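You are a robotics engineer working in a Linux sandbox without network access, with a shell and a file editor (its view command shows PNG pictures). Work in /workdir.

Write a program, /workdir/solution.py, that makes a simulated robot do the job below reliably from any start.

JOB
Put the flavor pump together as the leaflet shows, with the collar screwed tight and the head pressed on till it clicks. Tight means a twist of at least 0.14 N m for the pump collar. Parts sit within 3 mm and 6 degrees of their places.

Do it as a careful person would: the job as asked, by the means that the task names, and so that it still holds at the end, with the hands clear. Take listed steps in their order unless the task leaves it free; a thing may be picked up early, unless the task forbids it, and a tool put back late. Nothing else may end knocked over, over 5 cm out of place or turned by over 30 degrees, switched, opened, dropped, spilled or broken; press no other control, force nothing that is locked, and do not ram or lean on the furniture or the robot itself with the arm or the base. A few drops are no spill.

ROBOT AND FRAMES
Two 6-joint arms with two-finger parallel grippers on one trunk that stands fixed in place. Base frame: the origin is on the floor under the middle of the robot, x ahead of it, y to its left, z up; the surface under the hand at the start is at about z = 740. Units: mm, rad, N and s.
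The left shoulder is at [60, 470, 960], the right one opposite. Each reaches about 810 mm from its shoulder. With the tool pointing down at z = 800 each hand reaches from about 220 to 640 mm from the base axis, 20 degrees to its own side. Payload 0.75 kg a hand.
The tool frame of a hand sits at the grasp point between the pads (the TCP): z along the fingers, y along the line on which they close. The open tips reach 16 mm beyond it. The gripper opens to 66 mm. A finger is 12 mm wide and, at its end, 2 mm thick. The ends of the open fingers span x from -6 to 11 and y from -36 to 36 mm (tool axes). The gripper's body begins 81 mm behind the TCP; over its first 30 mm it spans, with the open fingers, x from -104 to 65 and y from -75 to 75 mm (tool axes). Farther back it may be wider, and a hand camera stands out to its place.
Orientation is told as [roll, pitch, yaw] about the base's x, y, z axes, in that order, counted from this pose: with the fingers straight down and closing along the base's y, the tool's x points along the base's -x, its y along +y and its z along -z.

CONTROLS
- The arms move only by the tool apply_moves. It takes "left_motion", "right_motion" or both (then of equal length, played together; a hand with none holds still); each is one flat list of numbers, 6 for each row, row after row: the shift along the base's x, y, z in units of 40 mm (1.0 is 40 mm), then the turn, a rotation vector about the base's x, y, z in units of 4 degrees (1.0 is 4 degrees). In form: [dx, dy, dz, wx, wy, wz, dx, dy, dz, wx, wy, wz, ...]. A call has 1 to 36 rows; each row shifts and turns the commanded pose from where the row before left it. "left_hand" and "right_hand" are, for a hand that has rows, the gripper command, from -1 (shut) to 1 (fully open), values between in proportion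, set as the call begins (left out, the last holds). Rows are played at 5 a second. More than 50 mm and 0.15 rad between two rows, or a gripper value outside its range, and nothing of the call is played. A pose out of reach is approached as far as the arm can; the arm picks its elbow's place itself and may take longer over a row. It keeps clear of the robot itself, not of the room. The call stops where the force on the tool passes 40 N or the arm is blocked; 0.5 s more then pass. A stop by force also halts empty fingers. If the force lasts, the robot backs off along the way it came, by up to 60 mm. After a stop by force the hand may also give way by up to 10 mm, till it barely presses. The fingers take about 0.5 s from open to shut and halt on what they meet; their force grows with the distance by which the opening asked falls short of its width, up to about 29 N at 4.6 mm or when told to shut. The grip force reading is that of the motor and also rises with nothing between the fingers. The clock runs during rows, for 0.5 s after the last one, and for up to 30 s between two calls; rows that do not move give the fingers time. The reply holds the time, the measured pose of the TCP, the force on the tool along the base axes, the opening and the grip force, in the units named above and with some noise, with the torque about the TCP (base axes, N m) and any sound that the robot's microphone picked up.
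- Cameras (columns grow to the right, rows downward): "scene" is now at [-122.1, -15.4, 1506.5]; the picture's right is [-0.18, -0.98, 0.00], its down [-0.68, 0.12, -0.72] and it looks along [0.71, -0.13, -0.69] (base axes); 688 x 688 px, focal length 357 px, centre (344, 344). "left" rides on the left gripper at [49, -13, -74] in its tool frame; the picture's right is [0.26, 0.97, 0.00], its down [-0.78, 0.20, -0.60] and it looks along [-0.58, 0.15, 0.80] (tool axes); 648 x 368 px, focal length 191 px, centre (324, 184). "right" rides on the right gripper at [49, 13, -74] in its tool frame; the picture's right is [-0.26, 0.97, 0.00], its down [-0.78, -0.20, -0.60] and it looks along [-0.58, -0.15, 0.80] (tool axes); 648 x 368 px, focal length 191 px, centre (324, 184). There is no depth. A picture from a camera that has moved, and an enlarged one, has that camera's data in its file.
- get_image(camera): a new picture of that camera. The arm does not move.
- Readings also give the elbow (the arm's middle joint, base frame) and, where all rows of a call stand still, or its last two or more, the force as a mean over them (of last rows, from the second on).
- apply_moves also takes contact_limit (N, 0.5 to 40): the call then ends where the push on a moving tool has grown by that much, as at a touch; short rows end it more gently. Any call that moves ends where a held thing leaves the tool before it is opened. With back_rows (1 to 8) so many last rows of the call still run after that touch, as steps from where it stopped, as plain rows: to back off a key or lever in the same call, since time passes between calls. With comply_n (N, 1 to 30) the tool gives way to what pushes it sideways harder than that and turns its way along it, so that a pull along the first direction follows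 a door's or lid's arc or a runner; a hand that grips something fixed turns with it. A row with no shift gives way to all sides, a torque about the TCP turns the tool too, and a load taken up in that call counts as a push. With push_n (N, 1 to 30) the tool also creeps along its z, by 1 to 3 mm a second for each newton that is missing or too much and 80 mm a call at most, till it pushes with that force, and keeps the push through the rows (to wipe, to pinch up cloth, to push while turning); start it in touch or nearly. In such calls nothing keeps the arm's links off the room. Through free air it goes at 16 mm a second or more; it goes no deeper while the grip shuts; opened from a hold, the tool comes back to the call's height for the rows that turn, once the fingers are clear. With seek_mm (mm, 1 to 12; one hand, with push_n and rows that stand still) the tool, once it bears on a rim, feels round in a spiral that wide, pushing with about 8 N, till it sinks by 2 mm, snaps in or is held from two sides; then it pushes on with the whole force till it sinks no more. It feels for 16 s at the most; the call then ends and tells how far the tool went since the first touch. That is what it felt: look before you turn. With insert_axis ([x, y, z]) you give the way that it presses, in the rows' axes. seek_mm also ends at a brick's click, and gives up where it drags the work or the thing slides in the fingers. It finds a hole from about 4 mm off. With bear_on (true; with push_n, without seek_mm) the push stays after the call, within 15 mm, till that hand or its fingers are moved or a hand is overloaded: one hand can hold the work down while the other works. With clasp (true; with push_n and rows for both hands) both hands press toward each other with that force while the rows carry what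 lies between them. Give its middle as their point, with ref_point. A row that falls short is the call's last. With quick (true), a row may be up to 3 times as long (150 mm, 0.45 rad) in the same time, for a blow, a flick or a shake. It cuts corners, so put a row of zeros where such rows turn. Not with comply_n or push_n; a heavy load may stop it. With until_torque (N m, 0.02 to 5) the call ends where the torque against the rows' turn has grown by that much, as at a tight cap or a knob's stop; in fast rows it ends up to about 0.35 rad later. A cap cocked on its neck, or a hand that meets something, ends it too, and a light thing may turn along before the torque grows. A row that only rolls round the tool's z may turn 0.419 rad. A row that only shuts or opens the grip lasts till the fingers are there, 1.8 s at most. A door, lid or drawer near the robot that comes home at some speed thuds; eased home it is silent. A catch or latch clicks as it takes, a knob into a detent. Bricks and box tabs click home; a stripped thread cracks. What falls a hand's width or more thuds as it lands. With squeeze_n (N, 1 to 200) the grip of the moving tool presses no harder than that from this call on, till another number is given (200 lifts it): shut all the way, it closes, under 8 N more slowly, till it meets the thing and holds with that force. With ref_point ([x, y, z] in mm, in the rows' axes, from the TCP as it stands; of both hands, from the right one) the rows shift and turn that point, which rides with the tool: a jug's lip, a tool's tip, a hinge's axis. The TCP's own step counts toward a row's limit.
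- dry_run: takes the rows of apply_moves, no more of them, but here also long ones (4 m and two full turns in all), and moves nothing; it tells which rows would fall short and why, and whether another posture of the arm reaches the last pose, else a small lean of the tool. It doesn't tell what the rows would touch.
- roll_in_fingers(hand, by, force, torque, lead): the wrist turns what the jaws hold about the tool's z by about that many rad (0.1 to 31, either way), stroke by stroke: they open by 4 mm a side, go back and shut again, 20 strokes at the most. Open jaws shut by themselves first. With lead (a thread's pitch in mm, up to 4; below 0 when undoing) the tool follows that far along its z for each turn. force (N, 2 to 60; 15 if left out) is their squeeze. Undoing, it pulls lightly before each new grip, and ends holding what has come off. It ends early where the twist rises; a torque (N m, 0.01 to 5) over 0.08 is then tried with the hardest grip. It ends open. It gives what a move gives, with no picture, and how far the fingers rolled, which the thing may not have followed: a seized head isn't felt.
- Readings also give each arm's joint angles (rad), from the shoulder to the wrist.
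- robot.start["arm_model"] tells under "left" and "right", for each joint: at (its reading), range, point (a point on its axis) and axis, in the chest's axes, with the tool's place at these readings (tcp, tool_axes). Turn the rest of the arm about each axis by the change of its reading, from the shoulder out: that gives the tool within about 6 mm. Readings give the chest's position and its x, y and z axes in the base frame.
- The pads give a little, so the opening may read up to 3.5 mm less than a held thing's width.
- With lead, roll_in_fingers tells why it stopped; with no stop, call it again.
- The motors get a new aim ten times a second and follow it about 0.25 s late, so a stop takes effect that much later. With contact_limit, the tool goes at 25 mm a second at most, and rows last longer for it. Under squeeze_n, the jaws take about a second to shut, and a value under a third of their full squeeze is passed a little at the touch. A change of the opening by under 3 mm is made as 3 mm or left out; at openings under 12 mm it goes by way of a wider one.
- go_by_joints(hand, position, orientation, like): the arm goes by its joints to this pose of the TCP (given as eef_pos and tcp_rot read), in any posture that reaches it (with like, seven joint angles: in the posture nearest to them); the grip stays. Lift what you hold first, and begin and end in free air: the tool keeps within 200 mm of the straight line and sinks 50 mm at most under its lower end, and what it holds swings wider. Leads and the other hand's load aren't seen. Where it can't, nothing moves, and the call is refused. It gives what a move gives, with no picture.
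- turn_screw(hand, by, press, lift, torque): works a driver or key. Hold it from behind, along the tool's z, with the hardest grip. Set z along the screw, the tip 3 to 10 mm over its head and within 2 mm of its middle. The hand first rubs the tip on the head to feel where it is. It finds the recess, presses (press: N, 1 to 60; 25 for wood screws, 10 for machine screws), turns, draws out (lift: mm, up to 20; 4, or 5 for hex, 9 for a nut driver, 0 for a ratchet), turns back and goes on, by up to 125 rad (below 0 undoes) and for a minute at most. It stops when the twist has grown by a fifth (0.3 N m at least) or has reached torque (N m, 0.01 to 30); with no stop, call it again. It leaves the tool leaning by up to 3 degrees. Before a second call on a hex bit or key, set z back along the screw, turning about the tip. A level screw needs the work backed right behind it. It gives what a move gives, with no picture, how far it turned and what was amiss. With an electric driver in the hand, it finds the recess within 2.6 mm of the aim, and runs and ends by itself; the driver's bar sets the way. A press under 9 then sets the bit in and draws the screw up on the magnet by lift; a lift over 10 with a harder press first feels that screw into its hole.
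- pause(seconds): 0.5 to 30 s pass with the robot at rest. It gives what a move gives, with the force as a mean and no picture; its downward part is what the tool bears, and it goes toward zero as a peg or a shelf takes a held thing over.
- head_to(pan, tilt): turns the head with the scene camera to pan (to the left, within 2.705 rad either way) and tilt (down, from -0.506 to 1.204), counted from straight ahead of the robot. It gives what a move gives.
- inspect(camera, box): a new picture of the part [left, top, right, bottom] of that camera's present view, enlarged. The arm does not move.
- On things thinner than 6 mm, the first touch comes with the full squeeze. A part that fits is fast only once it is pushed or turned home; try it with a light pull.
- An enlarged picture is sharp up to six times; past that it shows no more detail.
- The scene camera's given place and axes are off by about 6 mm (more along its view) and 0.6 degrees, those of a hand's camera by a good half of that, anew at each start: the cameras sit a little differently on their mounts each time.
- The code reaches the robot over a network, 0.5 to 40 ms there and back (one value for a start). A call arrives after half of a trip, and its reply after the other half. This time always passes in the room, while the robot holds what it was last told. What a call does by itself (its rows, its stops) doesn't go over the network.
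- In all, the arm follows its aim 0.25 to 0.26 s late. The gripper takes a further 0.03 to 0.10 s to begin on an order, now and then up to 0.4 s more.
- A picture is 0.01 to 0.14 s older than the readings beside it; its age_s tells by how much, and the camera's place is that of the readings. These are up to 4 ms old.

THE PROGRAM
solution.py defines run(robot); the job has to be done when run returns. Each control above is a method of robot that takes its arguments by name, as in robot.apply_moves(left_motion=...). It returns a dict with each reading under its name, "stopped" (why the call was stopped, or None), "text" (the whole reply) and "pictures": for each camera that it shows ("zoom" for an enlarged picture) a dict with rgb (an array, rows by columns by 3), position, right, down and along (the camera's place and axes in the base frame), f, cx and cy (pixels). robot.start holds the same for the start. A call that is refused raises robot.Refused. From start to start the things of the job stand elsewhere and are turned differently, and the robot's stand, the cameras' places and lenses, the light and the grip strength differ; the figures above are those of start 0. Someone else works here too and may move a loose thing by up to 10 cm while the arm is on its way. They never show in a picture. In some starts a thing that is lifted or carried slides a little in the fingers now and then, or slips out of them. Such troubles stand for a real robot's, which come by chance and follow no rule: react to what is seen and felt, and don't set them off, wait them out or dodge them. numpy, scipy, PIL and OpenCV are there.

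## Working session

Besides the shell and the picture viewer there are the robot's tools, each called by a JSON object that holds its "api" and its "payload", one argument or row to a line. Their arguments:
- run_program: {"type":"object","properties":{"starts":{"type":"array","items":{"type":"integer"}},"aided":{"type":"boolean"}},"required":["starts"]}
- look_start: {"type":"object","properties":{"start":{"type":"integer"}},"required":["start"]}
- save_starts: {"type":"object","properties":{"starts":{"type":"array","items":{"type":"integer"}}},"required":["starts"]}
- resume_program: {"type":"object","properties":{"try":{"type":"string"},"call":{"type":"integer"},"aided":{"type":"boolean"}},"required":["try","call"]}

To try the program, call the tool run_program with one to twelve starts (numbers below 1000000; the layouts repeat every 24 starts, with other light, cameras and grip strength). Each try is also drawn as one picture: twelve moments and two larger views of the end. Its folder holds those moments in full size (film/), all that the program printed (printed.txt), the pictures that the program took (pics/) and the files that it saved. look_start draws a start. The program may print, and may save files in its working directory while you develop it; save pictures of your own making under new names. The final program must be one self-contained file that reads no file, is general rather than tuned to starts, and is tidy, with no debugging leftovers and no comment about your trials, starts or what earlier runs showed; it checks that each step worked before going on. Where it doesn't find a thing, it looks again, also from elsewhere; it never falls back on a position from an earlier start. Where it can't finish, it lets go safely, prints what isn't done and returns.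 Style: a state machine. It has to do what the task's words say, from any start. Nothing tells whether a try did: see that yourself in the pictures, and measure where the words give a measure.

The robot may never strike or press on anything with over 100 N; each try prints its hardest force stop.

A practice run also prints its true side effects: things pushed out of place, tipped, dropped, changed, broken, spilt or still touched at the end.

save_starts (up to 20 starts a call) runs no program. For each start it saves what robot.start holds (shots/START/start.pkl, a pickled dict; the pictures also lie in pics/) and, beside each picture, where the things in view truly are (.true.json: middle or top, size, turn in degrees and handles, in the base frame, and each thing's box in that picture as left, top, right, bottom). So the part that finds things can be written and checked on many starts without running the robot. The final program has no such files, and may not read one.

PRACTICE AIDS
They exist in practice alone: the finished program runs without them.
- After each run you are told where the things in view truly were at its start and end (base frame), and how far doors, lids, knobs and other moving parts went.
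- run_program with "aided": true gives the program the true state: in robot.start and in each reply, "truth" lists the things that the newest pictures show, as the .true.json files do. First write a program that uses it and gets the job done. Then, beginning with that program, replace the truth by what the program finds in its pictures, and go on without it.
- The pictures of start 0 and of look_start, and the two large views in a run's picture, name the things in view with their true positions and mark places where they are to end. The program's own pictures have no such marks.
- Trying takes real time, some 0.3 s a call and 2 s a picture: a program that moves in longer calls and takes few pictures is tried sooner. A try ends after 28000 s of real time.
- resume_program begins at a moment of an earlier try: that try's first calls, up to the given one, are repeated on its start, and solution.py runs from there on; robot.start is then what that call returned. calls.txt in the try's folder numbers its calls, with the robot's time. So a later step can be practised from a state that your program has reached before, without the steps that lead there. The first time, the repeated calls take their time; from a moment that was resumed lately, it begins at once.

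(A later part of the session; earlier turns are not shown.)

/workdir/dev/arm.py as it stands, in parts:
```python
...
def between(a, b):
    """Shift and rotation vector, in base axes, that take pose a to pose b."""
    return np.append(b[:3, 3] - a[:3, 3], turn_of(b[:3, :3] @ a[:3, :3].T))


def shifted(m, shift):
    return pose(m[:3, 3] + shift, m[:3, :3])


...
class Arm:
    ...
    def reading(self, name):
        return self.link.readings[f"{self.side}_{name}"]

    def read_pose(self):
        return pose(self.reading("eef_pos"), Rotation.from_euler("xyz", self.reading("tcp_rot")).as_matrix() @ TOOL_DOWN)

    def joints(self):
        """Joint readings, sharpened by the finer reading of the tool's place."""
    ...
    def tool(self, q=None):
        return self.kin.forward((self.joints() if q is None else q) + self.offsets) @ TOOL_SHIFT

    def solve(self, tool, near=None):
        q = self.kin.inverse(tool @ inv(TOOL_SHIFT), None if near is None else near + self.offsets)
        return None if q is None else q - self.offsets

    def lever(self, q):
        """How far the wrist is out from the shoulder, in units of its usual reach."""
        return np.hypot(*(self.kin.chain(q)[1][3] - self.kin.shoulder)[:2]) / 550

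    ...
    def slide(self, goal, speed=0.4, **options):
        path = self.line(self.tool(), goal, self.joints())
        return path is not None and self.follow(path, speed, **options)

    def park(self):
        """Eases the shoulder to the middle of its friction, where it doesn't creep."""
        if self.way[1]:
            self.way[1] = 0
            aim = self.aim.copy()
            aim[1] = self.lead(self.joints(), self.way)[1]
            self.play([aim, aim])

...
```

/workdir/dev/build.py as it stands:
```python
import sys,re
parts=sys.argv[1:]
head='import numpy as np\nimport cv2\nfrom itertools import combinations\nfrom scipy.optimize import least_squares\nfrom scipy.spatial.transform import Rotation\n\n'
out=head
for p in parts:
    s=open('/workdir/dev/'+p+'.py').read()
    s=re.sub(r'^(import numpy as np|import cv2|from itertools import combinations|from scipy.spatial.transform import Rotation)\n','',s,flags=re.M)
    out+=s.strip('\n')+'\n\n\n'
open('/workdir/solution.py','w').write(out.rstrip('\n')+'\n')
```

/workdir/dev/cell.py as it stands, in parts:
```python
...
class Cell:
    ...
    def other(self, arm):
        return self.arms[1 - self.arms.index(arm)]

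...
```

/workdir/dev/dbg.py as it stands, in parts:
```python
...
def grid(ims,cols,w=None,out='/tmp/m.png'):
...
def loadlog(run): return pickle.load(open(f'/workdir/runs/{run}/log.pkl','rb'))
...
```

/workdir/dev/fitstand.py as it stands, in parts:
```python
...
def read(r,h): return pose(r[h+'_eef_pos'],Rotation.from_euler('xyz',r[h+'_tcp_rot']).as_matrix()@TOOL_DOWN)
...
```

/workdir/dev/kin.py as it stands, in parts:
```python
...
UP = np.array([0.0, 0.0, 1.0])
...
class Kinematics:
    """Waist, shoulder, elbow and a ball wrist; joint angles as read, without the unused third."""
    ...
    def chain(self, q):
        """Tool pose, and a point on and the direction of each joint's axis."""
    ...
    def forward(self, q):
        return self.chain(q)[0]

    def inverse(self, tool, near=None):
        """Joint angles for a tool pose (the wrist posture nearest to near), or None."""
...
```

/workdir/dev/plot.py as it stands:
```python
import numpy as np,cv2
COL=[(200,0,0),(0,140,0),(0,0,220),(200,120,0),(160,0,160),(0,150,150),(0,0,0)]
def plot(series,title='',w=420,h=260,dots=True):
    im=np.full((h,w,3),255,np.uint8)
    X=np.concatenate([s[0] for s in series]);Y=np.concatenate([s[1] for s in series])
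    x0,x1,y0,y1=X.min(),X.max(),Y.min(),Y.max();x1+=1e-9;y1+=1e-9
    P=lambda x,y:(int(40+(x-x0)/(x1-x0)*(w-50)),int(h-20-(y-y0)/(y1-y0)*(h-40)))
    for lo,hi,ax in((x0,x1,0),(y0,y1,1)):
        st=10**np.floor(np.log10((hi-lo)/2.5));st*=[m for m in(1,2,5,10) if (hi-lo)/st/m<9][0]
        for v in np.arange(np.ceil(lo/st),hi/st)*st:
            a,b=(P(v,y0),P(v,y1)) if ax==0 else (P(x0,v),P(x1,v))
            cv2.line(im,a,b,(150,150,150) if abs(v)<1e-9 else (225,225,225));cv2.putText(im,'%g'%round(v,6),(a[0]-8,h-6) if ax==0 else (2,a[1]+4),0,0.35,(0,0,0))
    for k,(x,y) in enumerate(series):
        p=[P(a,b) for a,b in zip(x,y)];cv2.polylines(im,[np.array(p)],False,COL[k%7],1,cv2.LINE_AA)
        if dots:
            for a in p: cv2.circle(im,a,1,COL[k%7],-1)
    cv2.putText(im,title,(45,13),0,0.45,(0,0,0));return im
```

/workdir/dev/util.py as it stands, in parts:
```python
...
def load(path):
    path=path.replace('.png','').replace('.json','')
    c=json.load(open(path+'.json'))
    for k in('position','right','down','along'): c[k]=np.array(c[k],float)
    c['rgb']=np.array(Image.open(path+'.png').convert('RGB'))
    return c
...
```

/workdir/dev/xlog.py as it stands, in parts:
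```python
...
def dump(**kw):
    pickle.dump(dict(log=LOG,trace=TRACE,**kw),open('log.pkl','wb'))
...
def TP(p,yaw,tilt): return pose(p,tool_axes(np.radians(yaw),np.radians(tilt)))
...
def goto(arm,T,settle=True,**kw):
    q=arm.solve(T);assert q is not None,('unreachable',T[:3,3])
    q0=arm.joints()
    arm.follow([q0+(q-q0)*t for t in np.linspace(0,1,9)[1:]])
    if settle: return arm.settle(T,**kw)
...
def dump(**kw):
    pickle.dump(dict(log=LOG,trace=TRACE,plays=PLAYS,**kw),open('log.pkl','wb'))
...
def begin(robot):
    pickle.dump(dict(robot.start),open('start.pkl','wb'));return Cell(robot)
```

{"api": "run_program", "payload": {
  "starts": [0],
  "aided": true
}}

```text
start 0: the program crashed; ended at 300 s after 243 calls; force stops 0; side effects: none; picture: runs/015_start0/film.png
truly, at the start (base frame, mm): pump stand middle [537.0, 1.0, 755.0], turned -89.0 degrees; square pump jar middle [621.0, 121.0, 792.0], turned -82.0 degrees; pump barrel middle [565.0, -218.0, 801.0], turned -62.0 degrees; return spring middle [589.0, -262.0, 781.0], turned -62.0 degrees; pump plunger middle [610.0, -302.0, 800.0], turned -62.0 degrees; dose ring middle [406.0, -75.0, 747.0], turned -78.0 degrees; dosing cup middle [458.0, 155.0, 766.0], turned -104.0 degrees; pump collar middle [537.0, 179.0, 757.0], turned -117.0 degrees; pump head middle [383.0, -293.0, 754.0], turned -10.0 degrees; hub cap middle [468.0, 445.0, 748.0], turned -90.0 degrees; drying block middle [598.0, -279.0, 757.0], turned -62.0 degrees; crank grip middle [543.0, 460.0, 760.0], turned -90.0 degrees; wing nut middle [463.0, 515.0, 750.0], turned -20.0 degrees
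truly, at the end (base frame, mm): pump stand middle [537.0, 1.0, 755.0], turned -89.0 degrees; square pump jar middle [578.0, 2.0, 800.0], turned -89.0 degrees; pump barrel middle [578.0, 2.0, 814.0], turned -67.0 degrees; valve ball middle [631.0, -342.0, 776.0], turned -63.0 degrees; return spring middle [590.0, -262.0, 781.0], turned -63.0 degrees; pump plunger middle [610.0, -302.0, 800.0], turned -63.0 degrees; dose ring middle [406.0, -75.0, 747.0], turned -78.0 degrees; dosing cup middle [458.0, 155.0, 766.0], turned -104.0 degrees; pump collar middle [537.0, 179.0, 757.0], turned -117.0 degrees; pump head middle [383.0, -293.0, 754.0], turned -10.0 degrees; flavor pump leaflet middle [804.0, -91.0, 873.0], turned -92.0 degrees; drying block middle [599.0, -279.0, 757.0], turned -63.0 degrees; hub cap middle [468.0, 445.0, 748.0], turned -90.0 degrees; crank grip middle [543.0, 460.0, 760.0], turned -90.0 degrees; wing nut middle [463.0, 515.0, 750.0], turned -20.0 degrees
cal [0.81 0.8  0.82 0.81] [-1.16 -5.61] [0.56 0.33 0.65 0.84 0.72 0.95 0.56 1.08]
checkpoint cal call 21 t 64.6
== jar left cost 1.4 tilt 40 t 64.6
  0 study jar [0.51] [ 2.2  2.5  0.1  0.   0.1 -0.5]
  1 study jar [0.46 0.51] [-1.1 -0.6  1.   0.2  0.  -1. ]
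pick jar left 4.32 [-1.24  0.01 -4.32] gap 34.5 28.3 [-0.22 -0.18 -4.3 ]
  5 align jar [0.42 0.46 0.66 0.62] [-0.6  0.   1.2  0.7  0.4  0.5] [ 0.   1.1 -1.3  0.4 -0.2 -0.3]
  7 align jar [0.43 0.48 0.59 0.63] [ 0.2  0.   0.   0.2 -0.  -0.3] [-0.2  0.3 -0.   0.  -0.  -0.2]
sunk False left 5.55 [-7.5, 6.6, 5.5] gap 34.5
   truth ('jar', [578.0, 2.0, 800.0], [748.0, 853.0], -89.0, 0) ('stand', [537.0, 1.0, 755.0], [740.0, 770.0], -89.0, 0) ('stand', [537.0, 1.0, 755.0], [740.0, 770.0], -89.0, 0)
checkpoint jar call 125 t 169.6
== barrel right cost 4.4 tilt 40 t 169.6
  9 study barrel [0.64] [-1.2 -0.6  2.5  0.3  0.   0. ]
  10 study barrel [0.65 0.63] [-0.  -0.2  0.2  0.1 -0.   0. ]
pick barrel left -3.79 [ 0.57 -0.23  3.79] gap 31.7 29.2 [ 0.13 -0.08  3.33]
  14 align barrel [0.59 0.37 0.58 0.55] [ 2.   0.1  0.2  0.1  1.9 -0. ] [ 0.1 -1.1  1.2 -0.   0.4  0.1]
  16 align barrel [0.58 0.42 0.55 0.55] [ 0.5 -0.  -0.3  0.1  0.2 -0. ] [-0.8 -0.5 -0.2 -0.1 -0.1  0. ]
sunk False left 8.47 [-1.1, -1.3, 6.1] gap 31.5
   truth ('barrel', [578.0, 2.0, 814.0], [759.0, 869.0], -67.0, 0) ('jar', [578.0, 2.0, 800.0], [748.0, 853.0], -89.0, 0) ('stand', [537.0, 1.0, 755.0], [740.0, 770.0], -89.0, 0)
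Traceback (most recent call last):
  File "solution.py", line 1201, in run
    carry(c,c.ball,c.barrel,[0,0,110],0,1)
    ~~~~~^^^^^^^^^^^^^^^^^^^^^^^^^^^^^^^^^
  File "solution.py", line 1168, in carry
    plan=min(plans,key=lambda p:p.cost);arm=plan.arm;other=c.other(arm)
ValueError: min() iterable argument is empty
```

```bash
cd /workdir; python3 - <<'E'
import pickle,numpy as np
np.set_printoptions(precision=1,suppress=True,linewidth=190,formatter={'float':lambda v:'%6.1f'%v})
d=pickle.load(open('runs/015_start0/log.pkl','rb'))
P=[p for p in d['plays'] if p['side']=='right']
print(P[-5]['text'])
for a,b in zip(P,P[1:]):
    if b['n']>=133 and b['n']<215:
        print(b['n'],'%2d'%b['rows'],'daim',1e3*(b['aim']-a['aim']),'lag',1e3*(b['aim']-b['q']),'dp',b['tool'][:3,3]-a['tool'][:3,3],'%.2f %.2f'%tuple(b['q'][[2,4]]))
E
```

```text
clock: 294.1
left_eef_pos: [516.3, 119.2, 945.3]
left_tcp_rot: [0.14, -0.546, -1.191]
left_wrist_force: [0.1, 0.1, -0.4]
left_torque: [-0.01, -0.03, -0.01]
left_finger_gap: 65.6
left_grasp_force: 0.0
left_joint angles: [0.595, 0.463, 0.0, 1.403, 0.253, 0.756, -0.695]
left_elbow: [215.1, 364.9, 1202.0]
right_eef_pos: [576.4, 10.7, 878.0]
right_tcp_rot: [-0.016, -0.696, 0.714]
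right_wrist_force: [-2.6, -2.4, 2.4]
right_torque: [-0.05, 0.14, -0.01]
right_finger_gap: 31.5
right_grasp_force: 28.9
right_joint angles: [0.763, 0.972, 0.0, 0.759, -0.073, 0.716, 0.094]
right_elbow: [262.9, -274.9, 1079.9]
right joints allow a turn about the tool's z of: [2.967, -3.142]
chest position: [0.1, -0.1, 959.9]
chest axes: [[1.0, 0.0, 0.0001], [0.0, 1.0, 0.0], [-0.0001, 0.0, 1.0]]
head pan, tilt: [-0.18, 0.768]
134  5 daim [   0.0    0.0    0.0    0.0    0.0    0.0] lag [   8.7  -17.2   -9.5  -24.1  -21.0   25.1] dp [   0.7    1.0    1.5] 1.68 0.56
135  2 daim [  27.2    0.0    5.4    1.0  -68.9   15.6] lag [   9.2  -17.4   -3.2  -23.8  -24.3   28.2] dp [   5.7    8.2    2.0] 1.68 0.50
136  2 daim [  -0.1   23.8  -15.2   -1.9    6.3    3.2] lag [   9.3    1.2  -14.0  -26.3  -16.3   31.0] dp [   1.3    0.1   -1.2] 1.67 0.50
137  2 daim [  -4.6    9.4   -7.1   -2.5    8.0    3.1] lag [   4.8    2.0   -9.4  -16.9  -16.4   23.0] dp [   1.2    0.6   -1.6] 1.66 0.50
138  2 daim [   6.0  -17.6    6.6   -1.8   -3.7    4.1] lag [   7.7  -15.6   -2.4  -11.8  -20.2    9.5] dp [  -0.8    1.1   -0.3] 1.66 0.50
139  2 daim [   0.6    0.0    1.6   -2.7   -2.8    1.2] lag [   8.2  -15.8   -0.2  -14.0  -23.2   10.1] dp [   0.1    0.1    0.1] 1.66 0.50
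140  2 daim [   0.6    0.0    1.8   -2.7   -2.8    1.1] lag [   8.6  -15.0    1.2  -22.7  -24.9   21.3] dp [   0.2    0.4    0.7] 1.66 0.50
141  2 daim [   0.7    0.0    3.4   -2.6   -4.9    2.3] lag [   7.3  -15.5    4.6  -14.5  -20.2   13.0] dp [   1.0   -0.6   -0.7] 1.66 0.49
142  2 daim [  -4.7    0.0    2.3   -1.4    4.5    1.0] lag [   2.7  -15.7    1.6  -20.9  -15.1   21.4] dp [  -1.4   -0.2   -1.6] 1.66 0.49
143  2 daim [  -1.0    0.0   -5.7   -1.9    4.7    2.7] lag [   3.7  -14.7   -5.6  -20.2  -17.0   23.6] dp [  -1.1   -0.8   -0.3] 1.67 0.50
144  2 daim [   4.2    0.0   -2.5   -1.4    1.0    3.4] lag [   8.7  -14.8   -7.2  -17.3  -18.6   19.1] dp [  -0.1   -0.4   -0.1] 1.67 0.50
145  2 daim [   1.8    0.0   -3.0   -1.4   -2.4    3.0] lag [   9.9  -14.5   -8.1  -14.0  -21.8   13.7] dp [   0.3    0.2    0.6] 1.66 0.50
146  2 daim [   1.1    0.0   -1.5   -1.4   -1.2    1.1] lag [   8.2  -14.8   -8.4  -13.5  -22.1   14.5] dp [  -0.2    1.3    0.2] 1.66 0.50
147  2 daim [  -4.4    0.0   -1.1   -1.1   -0.6    1.1] lag [   3.8  -13.6   -6.7  -11.3  -20.4   12.7] dp [   1.3   -0.1    1.5] 1.66 0.50
148  2 daim [   4.8    0.0    6.4   -0.3   -3.8    0.6] lag [   9.1  -14.1    1.5  -12.5  -24.9   14.0] dp [   0.5    0.1    0.4] 1.66 0.50
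149  4 daim [ -12.2   46.8  -21.6    7.1   29.8  -15.3] lag [   6.0    5.5  -14.1  -20.6  -16.0   22.1] dp [  -1.6   -1.9  -12.4] 1.65 0.52
150  2 daim [   6.6  -21.3   -2.6   -0.2   -3.9    1.8] lag [  10.3  -14.9  -11.6  -13.8  -21.2   13.9] dp [   0.7    1.2    1.7] 1.65 0.52
151  2 daim [   0.5   18.0   -1.0    1.0   -2.1   -1.5] lag [  11.1    1.9  -11.5  -26.0  -19.1   31.3] dp [   1.4    0.6    0.7] 1.65 0.52
152  2 daim [   0.2    2.6    5.9    1.0   -1.9   -2.0] lag [  11.2    2.4   -6.1  -26.2  -20.2   29.8] dp [  -0.2    0.0   -1.2] 1.65 0.52
153  2 daim [   0.2    2.8    1.5    1.0   -1.9   -2.0] lag [  10.9    0.2   -4.7  -19.1  -19.9   18.3] dp [  -0.3   -0.6   -3.1] 1.65 0.52
154  2 daim [   0.7    3.5    0.5    1.1   -2.1   -1.6] lag [  10.8    1.5   -2.8  -12.8  -20.5   14.2] dp [   0.2   -0.0   -1.0] 1.64 0.51
155  2 daim [   0.8    3.3    0.8    1.1   -2.2   -1.6] lag [   9.8    4.2   -3.2  -21.6  -17.3   22.5] dp [   0.4    1.1    0.1] 1.65 0.51
156  2 daim [  -0.2    2.4    2.2    0.9   -1.7   -2.2] lag [   9.2    5.4   -2.7  -25.8  -15.5   23.9] dp [   0.0    0.1   -0.8] 1.65 0.51
157  2 daim [  -4.3    1.6    2.3    0.8   -1.3   -2.0] lag [   4.7   -1.7    0.5  -13.3  -20.6   14.4] dp [  -1.5   -0.7   -5.4] 1.65 0.51
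158  2 daim [   0.0  -14.1    0.0    0.0    0.0    0.0] lag [   6.0  -15.3    0.0  -20.0  -20.2   24.2] dp [   0.4   -0.2    0.5] 1.65 0.51
159  5 daim [   0.0    0.0    0.0    0.0    0.0    0.0] lag [   6.1  -15.7    0.5  -19.4  -21.0   18.3] dp [  -0.0    0.0   -0.1] 1.65 0.51
160 11 daim [  -3.3  -99.5  -53.3 -111.9   91.2  137.9] lag [   5.5  -29.8  -10.2  -19.6  -15.2   20.0] dp [   1.6    0.6   51.1] 1.60 0.60
161  2 daim [   0.0   14.0    0.0    0.0    0.0    0.0] lag [   5.5  -15.7   -9.6  -19.4  -18.5   22.7] dp [  -0.4    0.2    0.1] 1.60 0.60
165 34 daim [ 440.1  434.3 -1034.5 -791.1  356.0 1268.0] lag [   8.1    1.7  -22.3  -17.6    9.7   14.3] dp [  16.7  223.2   80.6] 0.58 0.93
166  2 daim [  -6.8    6.3   21.6   -0.8    1.3   -0.9] lag [   4.8    5.2  -57.0  -19.7   34.8   14.3] dp [  -1.1   -3.9  -22.9] 0.64 0.90
167  2 daim [  -0.2  -50.4   -9.4   -1.3    2.6    0.1] lag [   3.8  -18.9  -49.6  -19.5   22.3   14.6] dp [  -0.7   -0.2   23.4] 0.62 0.92
168  2 daim [   0.0   36.3   11.4   -1.8   -9.5    1.2] lag [   4.4    9.6  -25.3  -12.9    9.4    9.3] dp [   2.2   -0.5   -0.3] 0.61 0.92
169  2 daim [   5.7   12.2   11.0    0.5   -5.9    0.6] lag [  10.1   10.6  -24.3  -19.4   15.8   11.7] dp [  -0.1    1.5  -10.5] 0.62 0.91
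170  2 daim [   0.1    1.1    6.5   -0.9    0.9   -0.6] lag [   8.9    6.1  -24.6  -20.8   16.7   15.0] dp [  -1.2    0.2   -6.7] 0.62 0.91
172  2 daim [   0.0  -14.4    0.0    0.0    0.0    0.0] lag [   8.5   -8.6  -24.3  -18.1   15.5   13.2] dp [   0.0   -0.2   -0.2] 0.62 0.91
176  2 daim [   0.1   18.4    9.7   -1.0  -12.2    0.7] lag [   6.5    6.6  -36.1  -22.1   22.6   16.7] dp [  -1.3    1.5   -8.9] 0.65 0.89
177  2 daim [  -6.4  -33.5    4.6   -1.4   -6.8    0.0] lag [   4.3  -25.7  -30.0  -19.1   10.7   12.0] dp [   2.0   -3.1    0.9] 0.64 0.90
178  2 daim [   6.0   16.2    0.6   -0.9   -7.1    1.0] lag [   7.2  -10.7  -21.5  -15.5    9.7   11.8] dp [   0.5    2.5    3.3] 0.64 0.89
179  2 daim [   0.1  -14.6    9.8    0.2   -5.5    0.5] lag [   6.8  -23.6  -18.9  -13.5    7.3   10.5] dp [  -0.5   -0.3   -1.5] 0.64 0.89
180  2 daim [   0.0   -2.9    8.3    0.5   -5.5    0.2] lag [   6.9  -25.9  -11.3  -12.9    2.0   10.8] dp [  -0.0   -0.1    0.1] 0.64 0.89
181  2 daim [   0.1   -2.7    8.2    0.5   -5.6    0.3] lag [   6.0  -27.4  -23.3  -18.2   12.1   13.8] dp [  -1.5    1.0   -5.9] 0.66 0.87
182  2 daim [  -5.8   -8.3    4.8   -0.6   -2.1   -0.5] lag [   2.3  -29.1  -27.9  -13.4   14.2    9.7] dp [   1.0   -2.2    1.1] 0.67 0.87
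183  2 daim [   4.6   -6.5    4.4    0.3   -3.4    0.1] lag [   6.9  -28.1  -22.4  -12.6   11.2    9.9] dp [   0.2    0.0    5.7] 0.67 0.87
184  2 daim [   0.7   -0.8    7.3    0.4   -6.0    0.4] lag [   7.3  -29.1  -16.1  -11.1    9.4    7.8] dp [   0.3    0.4   -0.0] 0.67 0.86
185  2 daim [   1.1   -2.3    9.1    0.4   -4.1    0.1] lag [   8.9  -28.4  -21.6  -18.6   14.7   12.9] dp [  -1.1    0.2   -3.0] 0.69 0.85
186  2 daim [   0.1   17.5   -6.1   -1.1    2.5    0.0] lag [   6.5  -10.0  -29.6   -9.1   18.3    7.0] dp [  -0.1    0.0    0.1] 0.69 0.85
187  2 daim [  -0.2    0.0   -2.0    1.0    2.2   -0.4] lag [   4.9   -9.4  -32.6   -7.9   19.9    6.2] dp [  -0.8    0.5   -0.1] 0.69 0.85
188  2 daim [  -4.9    0.0   -1.9    1.0    1.5   -0.6] lag [   0.6   -7.8  -31.3   -8.6   18.6    7.3] dp [   0.1   -0.1    2.1] 0.69 0.85
189  2 daim [  -0.8  -19.4   10.2    0.7   -5.3   -0.1] lag [   2.9  -28.0  -26.3  -15.3   17.9   10.4] dp [   0.6   -0.8   -2.3] 0.69 0.85
190  2 daim [   0.0   17.2    0.0    0.0    0.0    0.0] lag [   2.8  -11.8  -34.0  -10.7   22.4    9.9] dp [   0.1   -0.8   -3.3] 0.70 0.85
193  2 daim [   6.0  -20.4    2.5   -0.4   -3.0    1.3] lag [   8.3  -23.5  -32.9  -15.3   23.2   13.8] dp [  -0.4    1.0    5.8] 0.70 0.84
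194  2 daim [   0.6   -1.5    6.6   -1.1   -4.7    1.0] lag [   8.6  -24.2  -36.0  -15.1   25.4   12.7] dp [  -0.3   -0.2   -2.7] 0.71 0.83
195  2 daim [   0.5   -3.9    4.7   -1.0   -3.2    0.6] lag [   8.7  -25.6  -35.4  -15.3   25.5   12.3] dp [  -0.3    0.1    0.4] 0.72 0.83
196  2 daim [   0.4   16.3   -6.1   -0.9    2.1    0.3] lag [   7.8   -9.0  -39.4  -16.0   23.3   12.3] dp [  -0.8    0.4    0.6] 0.71 0.84
197  2 daim [  -4.3    0.0   -0.1   -0.9   -1.0    0.2] lag [   3.4   -8.2  -41.0  -16.5   25.8   12.1] dp [   0.2    0.2    0.4] 0.72 0.83
198  2 daim [   0.0    0.0    4.4   -1.7   -0.2    0.6] lag [   3.5   -8.2  -35.8  -15.8   23.9   13.4] dp [   0.2   -0.4    0.1] 0.71 0.83
199  2 daim [   0.0    0.0    0.9   -0.2   -1.2    0.7] lag [   3.1   -8.5  -36.9  -13.2   22.7   11.9] dp [  -0.1   -0.3   -1.0] 0.72 0.83
200  2 daim [   0.1    0.0   -5.4    0.4   -0.1    0.4] lag [   3.5   -7.7  -40.9  -13.2   20.5   12.8] dp [  -0.0   -0.2    0.8] 0.72 0.84
201  2 daim [   0.2    0.0    4.9    0.3   -2.6    0.5] lag [   3.6   -7.7  -35.5  -12.9   17.3   13.4] dp [  -0.0   -0.0    0.2] 0.72 0.84
202  2 daim [   0.2    0.0    1.4    0.3   -3.1    0.6] lag [   3.9   -8.0  -32.6  -12.8   13.2   14.2] dp [   0.1   -0.0    0.3] 0.71 0.84
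203  2 daim [   0.0    0.0    2.1    0.9   -3.7    0.3] lag [   4.0   -7.1  -25.7  -16.7   11.1   15.8] dp [   0.2    1.1    2.9] 0.71 0.84
204  2 daim [   0.0   11.9    7.4   -1.6   -5.3    0.8] lag [   4.2    3.4  -17.0  -18.7    8.8   14.2] dp [   0.5    0.4   -0.0] 0.71 0.83
205  2 daim [  -0.5  -28.2   10.2   -1.1   -2.9   -0.6] lag [   4.1  -25.0   -5.8  -19.7    4.2   16.7] dp [   0.1   -0.3    0.0] 0.71 0.83
206  2 daim [  -0.1   -1.4    9.8   -0.8   -3.4    0.5] lag [   4.3  -26.8  -21.7  -20.2   18.0   16.0] dp [  -0.8   -0.9   -9.1] 0.73 0.82
207  2 daim [  -0.1   34.2    0.4   -0.0   -2.6    0.0] lag [   5.6   -8.2   -6.0  -24.7    3.7   19.4] dp [   0.6    0.1   -5.7] 0.72 0.83
208  2 daim [  -0.1    4.0   -4.9   -0.0   -3.2    0.1] lag [   5.5  -10.5   -0.3  -24.9   -3.6   19.8] dp [   0.7    0.7   -0.4] 0.71 0.83
209  2 daim [  -0.1    2.9    4.6   -0.0   -2.4    0.0] lag [   5.1   -7.9   -5.4  -21.4    5.5   16.8] dp [   0.4   -0.0   -2.8] 0.72 0.82
210  2 daim [  -0.0    3.9    1.5   -0.0   -3.3    0.1] lag [   5.3   -4.2   -4.8  -22.1    6.4   18.2] dp [   0.4    0.3   -0.0] 0.72 0.82
211  2 daim [  -0.0    3.9    1.5   -0.0   -3.3    0.1] lag [   5.6   -3.0  -18.4  -21.9   14.3   19.8] dp [  -0.4   -0.6   -6.9] 0.73 0.81
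212  2 daim [  -0.0    4.0    1.4   -0.1   -3.4    0.1] lag [   4.9    1.5  -33.4  -17.7   26.3   15.7] dp [  -0.2   -0.2   -4.7] 0.75 0.79
213  2 daim [  -0.0    4.1    1.3   -0.1   -3.4    0.2] lag [   5.8    0.1  -25.0  -22.9   16.8   18.8] dp [   0.0    0.1   -1.5] 0.74 0.80
214  2 daim [  -0.0    4.1    1.3   -0.1   -3.4    0.1] lag [   5.9    2.7  -21.1  -23.6   15.5   20.2] dp [   0.5    0.5    0.3] 0.74 0.79
```

```bash
cd /workdir/dev; cat > x14.py <<'E'
def run(robot):
    c=begin(robot)
    try:
        L,R=c.arms
        goto(L,TP([370,400,1030],-12,15),settle=False)
        goto(R,TP([579,2,960],42,45),settle=False)
        R.park()
        print('q',R.joints())
        def series(tag,fn,n=10):
            Q=[];P=[]
            for k in range(n):
                fn(k);Q.append(R.joints());P.append(R.tool()[:3,3])
            Q=np.array(Q)*1e3;P=np.array(P)
            print(tag,'t',c.link.readings['clock'],'sdq',Q.std(0),'sdp',P.std(0));print('   el',Q[:,2]-Q[0,2],'z',P[:,2]-P[0,2])
        z=[0.0]*6
        series('1row',lambda k:c.link('apply_moves',right_motion=z))
        series('4row',lambda k:c.link('apply_moves',right_motion=z*4))
        series('pause',lambda k:c.link('pause',seconds=1))
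        series('other',lambda k:c.link('apply_moves',left_motion=z))
        series('tiny',lambda k:c.link('apply_moves',right_motion=[0,0,0.002*(-1)**k,0,0,0]))
        series('tiny+0',lambda k:c.link('apply_moves',right_motion=[0,0,0.002*(-1)**k,0,0,0]+z))
        series('tiny+000',lambda k:c.link('apply_moves',right_motion=[0,0,0.002*(-1)**k,0,0,0]+z*3))
        series('contact',lambda k:c.link('apply_moves',right_motion=[0,0,0.002*(-1)**k,0,0,0],contact_limit=30))
        series('comply',lambda k:c.link('apply_moves',right_motion=[0,0,0.002*(-1)**k,0,0,0],comply_n=25))
        p,r=R.reading('eef_pos'),R.reading('tcp_rot')
        series('gbj',lambda k:c.link('go_by_joints',hand='right',position=list(p),orientation=list(r)))
        print(p,r,R.reading('eef_pos'),R.reading('tcp_rot'));print(c.link.text[-300:])
        series('gbj2',lambda k:c.link('go_by_joints',hand='right',position=[p[0],p[1],p[2]-2*k],orientation=list(r)))
        print(p,r,R.reading('eef_pos'),R.reading('tcp_rot'))
    finally: dump()
E
python3 build.py kin vis arm shapes eyes world cell xlog x14
```

```text
(no output)
```

{"api": "run_program", "payload": {
  "starts": [0],
  "aided": true
}}

```text
start 0: the program ran to its end; ended at 113 s after 113 calls; force stops 0; side effects: none; picture: runs/016_start0/film.png
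truly, at the start (base frame, mm): pump stand middle [537.0, 1.0, 755.0], turned -89.0 degrees; square pump jar middle [621.0, 121.0, 792.0], turned -82.0 degrees; pump barrel middle [565.0, -218.0, 801.0], turned -62.0 degrees; return spring middle [589.0, -262.0, 781.0], turned -62.0 degrees; pump plunger middle [610.0, -302.0, 800.0], turned -62.0 degrees; dose ring middle [406.0, -75.0, 747.0], turned -78.0 degrees; dosing cup middle [458.0, 155.0, 766.0], turned -104.0 degrees; pump collar middle [537.0, 179.0, 757.0], turned -117.0 degrees; pump head middle [383.0, -293.0, 754.0], turned -10.0 degrees; hub cap middle [468.0, 445.0, 748.0], turned -90.0 degrees; drying block middle [598.0, -279.0, 757.0], turned -62.0 degrees; crank grip middle [543.0, 460.0, 760.0], turned -90.0 degrees; wing nut middle [463.0, 515.0, 750.0], turned -20.0 degrees
truly, at the end (base frame, mm): pump stand middle [537.0, 1.0, 755.0], turned -89.0 degrees; square pump jar middle [621.0, 121.0, 792.0], turned -82.0 degrees; pump barrel middle [565.0, -218.0, 801.0], turned -62.0 degrees; return spring middle [589.0, -262.0, 781.0], turned -62.0 degrees; pump plunger middle [610.0, -302.0, 800.0], turned -62.0 degrees; dose ring middle [406.0, -75.0, 747.0], turned -78.0 degrees; dosing cup middle [458.0, 155.0, 766.0], turned -104.0 degrees; pump collar middle [537.0, 179.0, 757.0], turned -117.0 degrees; pump head middle [383.0, -293.0, 754.0], turned -10.0 degrees; flavor pump leaflet middle [804.0, -91.0, 873.0], turned -92.0 degrees; hub cap middle [468.0, 445.0, 748.0], turned -90.0 degrees; wing nut middle [463.0, 515.0, 750.0], turned -20.0 degrees; crank grip middle [543.0, 460.0, 760.0], turned -90.0 degrees; drying block middle [598.0, -279.0, 757.0], turned -62.0 degrees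; wing nut middle [463.0, 590.0, 750.0], turned -70.0 degrees; churn crank middle [545.0, 562.0, 754.0], turned -85.0 degrees
 [0.   3.27 2.82 1.49 2.81 2.19 1.74 3.52 5.37 5.01] z [0.  0.1 0.3 0.6 0.7 1.  1.2 1.5 1.7 1.9]
4row t 31.8 sdq [0.26 1.53 1.55 0.26 1.42 0.38] sdp [0.11 0.13 0.97]
   el [ 0.    0.58 -2.91 -3.51  0.64 -0.04 -0.42  1.94 -0.39 -1.07] z [0.   0.4  1.09 1.39 1.4  1.69 2.09 2.4  2.89 3.19]
pause t 46.9 sdq [0.11 1.07 1.43 0.08 1.41 0.13] sdp [0.11 0.02 0.75]
   el [ 0.    2.31  2.51  1.99  3.01  2.09  1.71  1.02 -2.02  2.54] z [0.   0.3  0.5  0.8  1.   1.4  1.6  1.89 2.09 2.29]
other t 54.1 sdq [0.06 0.28 0.35 0.05 0.55 0.07] sdp [0.   0.05 0.25]
   el [ 0.   -0.23 -0.46 -0.1  -0.33 -0.48 -0.71 -0.71 -0.94 -1.18] z [0.  0.1 0.2 0.3 0.4 0.5 0.6 0.6 0.7 0.8]
tiny t 61.3 sdq [0.24 0.95 1.82 1.32 1.12 1.12] sdp [0.16 0.12 0.5 ]
   el [ 0.   -1.4  -1.04 -4.44 -5.09 -6.22 -2.61 -3.88 -3.22 -3.29] z [0.   0.3  0.5  0.59 0.79 0.99 1.3  1.4  1.4  1.5 ]
tiny+0 t 70.5 sdq [0.08 0.45 0.85 0.08 1.13 0.12] sdp [0.08 0.   0.26]
   el [ 0.   -0.3  -1.84  0.47  1.39  0.23  0.4   0.49  0.68 -0.83] z [0.  0.2 0.5 0.5 0.5 0.6 0.6 0.6 0.8 1. ]
tiny+000 t 83.7 sdq [0.41 0.67 1.91 1.18 1.6  1.13] sdp [0.11 0.16 0.46]
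   el [0.   5.5  6.28 6.05 5.58 5.71 6.23 6.59 7.25 6.14] z [ 0.  -1.6 -1.6 -1.5 -1.3 -1.4 -1.3 -1.2 -1.  -0.8]
contact t 90.9 sdq [0.11 0.34 6.36 0.37 3.84 0.54] sdp [0.29 0.32 2.11]
   el [  0.    -0.41  -0.64  -2.1   -3.04  -4.97 -14.25 -14.8  -14.13 -15.01] z [0.   0.1  0.2  0.2  0.9  1.09 4.28 4.78 4.79 4.79]
comply t 98.1 sdq [0.22 0.3  1.28 1.16 0.99 1.65] sdp [0.04 0.04 0.24]
   el [0.   0.   0.25 0.7  0.94 0.99 1.23 3.16 3.16 3.41] z [ 0.   0.  -0.1 -0.2 -0.3 -0.3 -0.4 -0.6 -0.6 -0.7]
gbj t 105.4 sdq [0.2  1.08 1.55 0.19 1.32 0.28] sdp [0.04 0.17 0.9 ]
   el [ 0.    3.56 -0.22 -0.91  0.56  0.13  1.43  1.9   3.93  2.24] z [ 0.   -0.4  -0.7  -1.2  -1.5  -1.7  -1.99 -2.19 -2.59 -2.89]
[579.8, 2.7, 979.0] [0.016, -0.815, 0.729] [579.3, 1.5, 969.7] [0.014, -0.796, 0.731]
.01, -0.02, -0.01]
right_finger_gap: 66.0
right_grasp_force: 0.0
right_joint angles: [0.735, 0.815, 0.0, 0.799, 0.017, 0.731, -0.012]
right_elbow: [252.0, -296.1, 1122.9]
chest position: [0.2, -0.1, 959.9]
chest axes: [[1.0, 0.0, 0.0], [0.0, 1.0, 0.0], [0.0, 0.0, 1.0]]
head pan, tilt: [-0.18, 0.768]
gbj2 t 112.6 sdq [ 0.13  2.   15.58  0.56 16.83  0.67] sdp [0.17 0.2  5.85]
   el [ 0.    1.53 11.9  12.3  22.88 24.15 30.69 34.35 45.6  45.36] z [  0.    -0.4   -4.19  -5.19  -9.69  -9.89 -11.   -13.1  -16.9  -17.1 ]
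[579.8, 2.7, 979.0] [0.016, -0.815, 0.729] [579.1, 1.1, 952.4] [0.014, -0.794, 0.729]
```

```bash
cd /workdir/dev; python3 - <<'E'
s=open('arm.py').read()
s=s.replace('''    def lever(self, q):''','''    def anchor(self):
        """Tells the robot to aim at the pose that it reads, so that its aim is known from here on."""
        self.aim, self.way = self.kin.inverse(self.read_pose(), self.joints()), np.zeros(6)
        self.link("go_by_joints", hand=self.side, position=self.reading("eef_pos"), orientation=self.reading("tcp_rot"),
                  like=self.reading("joint angles"))

    def lever(self, q):''')
open('arm.py','w').write(s)
E
cat > x15.py <<'E'
def run(robot):
    c=begin(robot);rng=np.random.default_rng(1)
    try:
        L,R=c.arms
        for a in c.arms:
            print(between(a.kin.forward(np.delete(a.reading('joint angles'),2)),a.read_pose())*[1,1,1,1e3,1e3,1e3]);a.anchor()
        for arm in(R,L):
            s=np.sign(arm.kin.shoulder[1]);o=c.other(arm)
            goto(o,TP([370,-400*s,1030],12*s,15),settle=False)
            k=0
            while k<14:
                p=np.array([rng.uniform(400,620),s*rng.uniform(-20,300),rng.uniform(930,990)]);d=p-arm.kin.shoulder
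                T=TP(p,np.degrees(np.arctan2(d[1],d[0]))+rng.uniform(-30,30),rng.uniform(25,70));q=arm.solve(T)
                if q is None or q[2]<0.75 or abs(q[4])<0.25 or abs(q[3])>1.3: continue
                k+=1;goto(arm,T,settle=False)
                for dz,sp in((-20,.4),(20,.4),(-20,.15),(20,.15)):
                    arm.slide(shifted(arm.tool(),UP*dz),sp)
    finally: dump()
E
python3 build.py kin vis arm shapes eyes world cell xlog x15
```

```text
(no output)
```

{"api": "run_program", "payload": {
  "starts": [0,1],
  "aided": true
}}

```text
start 0: the program ran to its end; ended at 535 s after 155 calls; force stops 1, the hardest at 42 N; side effects: none; picture: runs/017_start0/film.png
truly, at the start (base frame, mm): pump stand middle [537.0, 1.0, 755.0], turned -89.0 degrees; square pump jar middle [621.0, 121.0, 792.0], turned -82.0 degrees; pump barrel middle [565.0, -218.0, 801.0], turned -62.0 degrees; return spring middle [589.0, -262.0, 781.0], turned -62.0 degrees; pump plunger middle [610.0, -302.0, 800.0], turned -62.0 degrees; dose ring middle [406.0, -75.0, 747.0], turned -78.0 degrees; dosing cup middle [458.0, 155.0, 766.0], turned -104.0 degrees; pump collar middle [537.0, 179.0, 757.0], turned -117.0 degrees; pump head middle [383.0, -293.0, 754.0], turned -10.0 degrees; hub cap middle [468.0, 445.0, 748.0], turned -90.0 degrees; drying block middle [598.0, -279.0, 757.0], turned -62.0 degrees; crank grip middle [543.0, 460.0, 760.0], turned -90.0 degrees; wing nut middle [463.0, 515.0, 750.0], turned -20.0 degrees
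truly, at the end (base frame, mm): pump stand middle [537.0, 1.0, 755.0], turned -89.0 degrees; square pump jar middle [621.0, 121.0, 792.0], turned -82.0 degrees; pump barrel middle [575.0, -214.0, 801.0], turned -64.0 degrees; return spring middle [597.0, -259.0, 781.0], turned -64.0 degrees; pump plunger middle [616.0, -300.0, 800.0], turned -64.0 degrees; dose ring middle [406.0, -75.0, 747.0], turned -78.0 degrees; dosing cup middle [458.0, 155.0, 766.0], turned -104.0 degrees; pump collar middle [537.0, 179.0, 757.0], turned -117.0 degrees; pump head middle [383.0, -293.0, 754.0], turned -10.0 degrees; flavor pump leaflet middle [804.0, -91.0, 873.0], turned -92.0 degrees; drying block middle [605.0, -277.0, 757.0], turned -64.0 degrees; hub cap middle [468.0, 445.0, 748.0], turned -90.0 degrees; crank grip middle [543.0, 460.0, 760.0], turned -90.0 degrees
[ 0.17 -0.14  0.11 -1.25 -0.96  0.67]
[-0.18 -0.02  0.32 -1.37 -2.39 -0.13]

start 1: the program ran to its end; ended at 499 s after 148 calls; force stops 0; side effects: none; picture: runs/017_start1/film.png
truly, at the start (base frame, mm): pump stand middle [500.0, -46.0, 755.0], turned -112.0 degrees; square pump jar middle [580.0, 109.0, 792.0], turned -79.0 degrees; pump barrel middle [572.0, -201.0, 801.0], turned -59.0 degrees; return spring middle [598.0, -244.0, 781.0], turned -59.0 degrees; pump plunger middle [621.0, -282.0, 800.0], turned -59.0 degrees; dose ring middle [347.0, -132.0, 747.0], turned -117.0 degrees; dosing cup middle [490.0, 106.0, 766.0], turned -90.0 degrees; pump collar middle [547.0, 199.0, 757.0], turned -126.0 degrees; pump head middle [419.0, -275.0, 754.0], turned 6.0 degrees; drying block middle [608.0, -261.0, 757.0], turned -59.0 degrees; hub cap middle [468.0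, 445.0, 748.0], turned -90.0 degrees
truly, at the end (base frame, mm): pump stand middle [500.0, -46.0, 755.0], turned -112.0 degrees; square pump jar middle [580.0, 109.0, 792.0], turned -79.0 degrees; pump barrel middle [572.0, -201.0, 801.0], turned -59.0 degrees; return spring middle [598.0, -244.0, 781.0], turned -59.0 degrees; pump plunger middle [621.0, -282.0, 800.0], turned -59.0 degrees; dose ring middle [347.0, -132.0, 747.0], turned -117.0 degrees; dosing cup middle [490.0, 106.0, 766.0], turned -90.0 degrees; pump collar middle [547.0, 199.0, 757.0], turned -126.0 degrees; pump head middle [419.0, -275.0, 754.0], turned 6.0 degrees; flavor pump leaflet middle [801.0, -58.0, 873.0], turned -91.0 degrees; hub cap middle [468.0, 445.0, 748.0], turned -90.0 degrees; drying block middle [608.0, -261.0, 757.0], turned -59.0 degrees; crank grip middle [543.0, 460.0, 760.0], turned -90.0 degrees; wing nut middle [463.0, 515.0, 750.0], turned -20.0 degrees
[ 0.4   0.68 -0.41  2.56  0.23  1.93]
[ 0.18 -0.05  0.3  -0.1  -1.   -1.83]
```

```bash
cd /workdir; cat > /tmp/a.py <<'E'
exec(open('/workdir/dev/dbg.py').read());exec(open('/workdir/dev/plot.py').read())
ims=[]
for run in('017_start0','017_start1'):
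  d=loadlog(run);st=pickle.load(open(f'runs/{run}/start.pkl','rb'))
  for side in('right','left'):
    kin=Kinematics(st['arm_model'][side],np.round(st['chest position']))
    P=[p for p in d['plays'] if p['side']==side]
    for i,p in enumerate(P):
        if 'stopped' in p['text'].lower(): print('stop',run,side,i,len(P),p['tool'][:3,3],p['force']);P=P[:i];break
    rows=[]
    for a,b in zip(P,P[1:]):
        q=b['q'];T,pts,ln=kin.chain(q)
        tq=lambda j,pt:np.cross(pt-pts[j],[0,0,-1])@ln[j]
        rows.append([*(b['aim']-q)*1e3,*np.clip((q-a['q'])/0.01,-1,1),tq(1,pts[2]),tq(2,pts[3]),tq(4,T[:3,3]),tq(3,T[:3,3]),b['rows'],q[2]])
    r=np.array(rows);print(run,side,len(r))
    for j,cols in enumerate([[],[12,13,14],[13,14],[15],[14],[]]):
        A=np.c_[np.ones(len(r)),r[:,6+j],r[:,cols]/100];x=np.linalg.lstsq(A,r[:,j],rcond=None)[0];res=r[:,j]-A@x
        print('  j',j,x,'sd %.1f'%res.std(),'raw mean %.1f'%r[:,j].mean())
        if j in(1,2) and run[-1]=='1': 
            lev=r[:,cols].sum(1)
            ims.append(plot([(lev[m],r[m,j]) for m in(r[:,6+j]>.5,r[:,6+j]<-.5)],f'{side} j{j}'))
grid(ims,2)
E
sed -i 's/p=\[P(a,b) for a,b in zip(x,y)\];cv2.polylines(im,\[np.array(p)\],False,COL\[k%7\],1,cv2.LINE_AA)/p=[P(a,b) for a,b in zip(x,y)]\n        if lines: cv2.polylines(im,[np.array(p)],False,COL[k%7],1,cv2.LINE_AA)/; s/dots=True)/dots=True,lines=False)/; s/cv2.circle(im,a,1,/cv2.circle(im,a,2,/' dev/plot.py; python3 /tmp/a.py
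```

```text
stop 017_start0 right 37 70 [ 540.18 -233.45  795.24] [0.3, -0.5, 3.7]
017_start0 right 36
  j 0 [-6.58  1.23] sd 15.0 raw mean -6.4
  j 1 [  91.46   15.04 -130.63    9.97   82.69] sd 83.4 raw mean -55.2
  j 2 [-482.74  -21.63  148.85  138.39] sd 168.7 raw mean 42.3
  j 3 [ -5.72 -39.83  36.06] sd 185.3 raw mean -3.6
  j 4 [ 47.34 -15.82 -95.57] sd 124.0 raw mean -38.8
  j 5 [ 19.31 -59.21] sd 197.7 raw mean 9.1
017_start0 left 70
  j 0 [1.31 1.65] sd 1.8 raw mean 1.3
  j 1 [ -9.95  13.76 -10.79   0.83  -1.78] sd 6.2 raw mean -27.9
  j 2 [-33.36   6.03  11.75   3.5 ] sd 6.9 raw mean 1.7
  j 3 [ -2.03   3.56 -11.98] sd 9.2 raw mean -2.1
  j 4 [ 1.32  2.53 -5.88] sd 5.1 raw mean -3.8
  j 5 [-2.09  4.07] sd 10.5 raw mean -2.1
017_start1 right 70
  j 0 [-1.79  1.95] sd 2.2 raw mean -1.7
  j 1 [ 1.53 13.05 -7.08 -3.62 -1.24] sd 4.6 raw mean -19.4
  j 2 [-31.98   7.58   9.35   2.82] sd 6.0 raw mean -4.8
  j 3 [ 0.59  1.82 -1.06] sd 7.6 raw mean 0.7
  j 4 [-0.64  3.24 -1.54] sd 4.8 raw mean -2.0
  j 5 [1.12 2.85] sd 8.5 raw mean 1.2
017_start1 left 70
  j 0 [-0.34  0.1 ] sd 1.5 raw mean -0.3
  j 1 [-10.    14.33  -5.93  -0.26  -2.27] sd 3.3 raw mean -23.5
  j 2 [ 3.08  6.47 -5.36  5.97] sd 4.9 raw mean -6.3
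  j 3 [  0.99   3.45 -10.37] sd 7.1 raw mean 0.8
  j 4 [ 3.77  3.06 -6.45] sd 4.0 raw mean -1.8
  j 5 [-2.2   4.31] sd 7.1 raw mean -2.3
```

```bash
cd /workdir; cat > /tmp/a.py <<'E'
exec(open('/workdir/dev/dbg.py').read())
np.set_printoptions(formatter={'float':lambda v:'%7.2f'%v})
d=loadlog('017_start0');st=pickle.load(open(f'runs/017_start0/start.pkl','rb'))
kin=Kinematics(st['arm_model']['right'],np.round(st['chest position']))
P=[p for p in d['plays'] if p['side']=='right']
for i,p in enumerate(P[:40]):
    if i>=28 or i%5==0: print(i,p['rows'],'aim',p['aim'],'q',p['q'],between(kin.forward(p['q']),kin.forward(p['aim']))[:3],[l for l in p['text'].split('\n') if ':' not in l[:25] and 'allow' not in l])
E
python3 /tmp/a.py
```

```text
0 35 aim [   0.24    0.21    1.87    0.71    0.59   -1.12] q [   0.24    0.22    1.87    0.71    0.60   -1.13] [   1.26   -0.06    5.25] []
5 18 aim [   0.47    0.18    1.72    0.04    0.74   -0.09] q [   0.47    0.21    1.74    0.04    0.74   -0.09] [   3.00    2.61   19.34] []
10 14 aim [   0.49    0.49    1.38    0.38    0.66   -0.61] q [   0.48    0.50    1.40    0.38    0.66   -0.61] [   3.47    4.27   10.49] []
15 22 aim [   0.86    0.61    1.15   -0.32    0.80    0.53] q [   0.87    0.62    1.16   -0.31    0.80    0.53] [   3.25    2.03   11.09] []
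20 38 aim [   0.71    0.43    1.77    1.14   -0.52   -0.88] q [   0.72    0.46    1.77    1.15   -0.52   -0.89] [   1.52   -2.64   21.51] []
25 17 aim [   0.69    0.55    1.34    0.71    0.47   -0.90] q [   0.70    0.56    1.35    0.70    0.47   -0.88] [   3.47    0.27   11.57] []
28 20 aim [   0.69    0.58    1.39    0.77    0.43   -0.96] q [   0.69    0.59    1.39    0.75    0.44   -0.95] [   0.97    0.40    4.13] []
29 18 aim [   0.69    0.53    1.36    0.68    0.48   -0.87] q [   0.70    0.57    1.38    0.68    0.47   -0.87] [   3.05    1.40   31.11] []
30 20 aim [   0.54    0.19    2.01    1.15   -0.36   -0.95] q [   0.62    0.38    1.73    0.81    0.01   -0.78] [  -1.60 -128.83   17.44] ["right hand out of reach, approached as far as the arm can: row 11 (row 11: the arm can't take that pose from this posture; short by 4.0 mm and 0.017 rad)"]
31 85 aim [   0.61    0.41    1.75   -0.12   -0.05    0.16] q [   0.66    0.69    1.23    0.92    0.45   -1.01] [  -0.77 -123.74    3.66] []
32 69 aim [   0.66    0.63    1.20    0.84    0.48   -0.93] q [   0.69    1.14    0.29    0.57    0.97   -0.60] [ -15.42  -64.41   38.62] ['right hand out of reach, approached as far as the arm can: row 6 (row 6: joint 2 at its end (1 is at the shoulder); short by 5.0 mm and 0.017 rad)']
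33 136 aim [   0.69    1.07    0.43    0.61    0.89   -0.67] q [   0.70    1.17    0.37    0.55    0.94   -0.60] [   5.12    0.19   55.11] []
34 23 aim [   0.37    0.34    1.58    0.35    0.67   -0.61] q [   0.39    0.44    1.60    0.30    0.66   -0.55] [   7.33    1.56   62.88] []
35 10 aim [   0.38    0.47    1.62    0.32    0.61   -0.58] q [   0.40    0.57    1.60    0.26    0.61   -0.50] [   5.32    0.97   47.99] []
36 8 aim [   0.40    0.50    1.58    0.24    0.66   -0.48] q [   0.41    0.63    1.57    0.19    0.65   -0.41] [  12.54    4.42   69.09] []
37 25 aim [   0.42    0.67    1.51    0.15    0.66   -0.34] q [   0.42    0.67    1.51    0.15    0.66   -0.34] [   0.00    0.00    0.00] ['stopped in row 20 (right hand): the force on the tool passed its limit at 42 N (the readings are from after the stop); the commanded pose is now the measured one']
38 12 aim [   0.42    0.60    1.50    0.14    0.71   -0.33] q [   0.42    0.63    1.51    0.14    0.71   -0.34] [   4.38    1.95   15.61] []
39 25 aim [   0.35   -0.12    2.18    0.90    0.53   -1.26] q [   0.35   -0.10    2.16    0.89    0.53   -1.24] [  -4.62   -2.22    0.50] []
```

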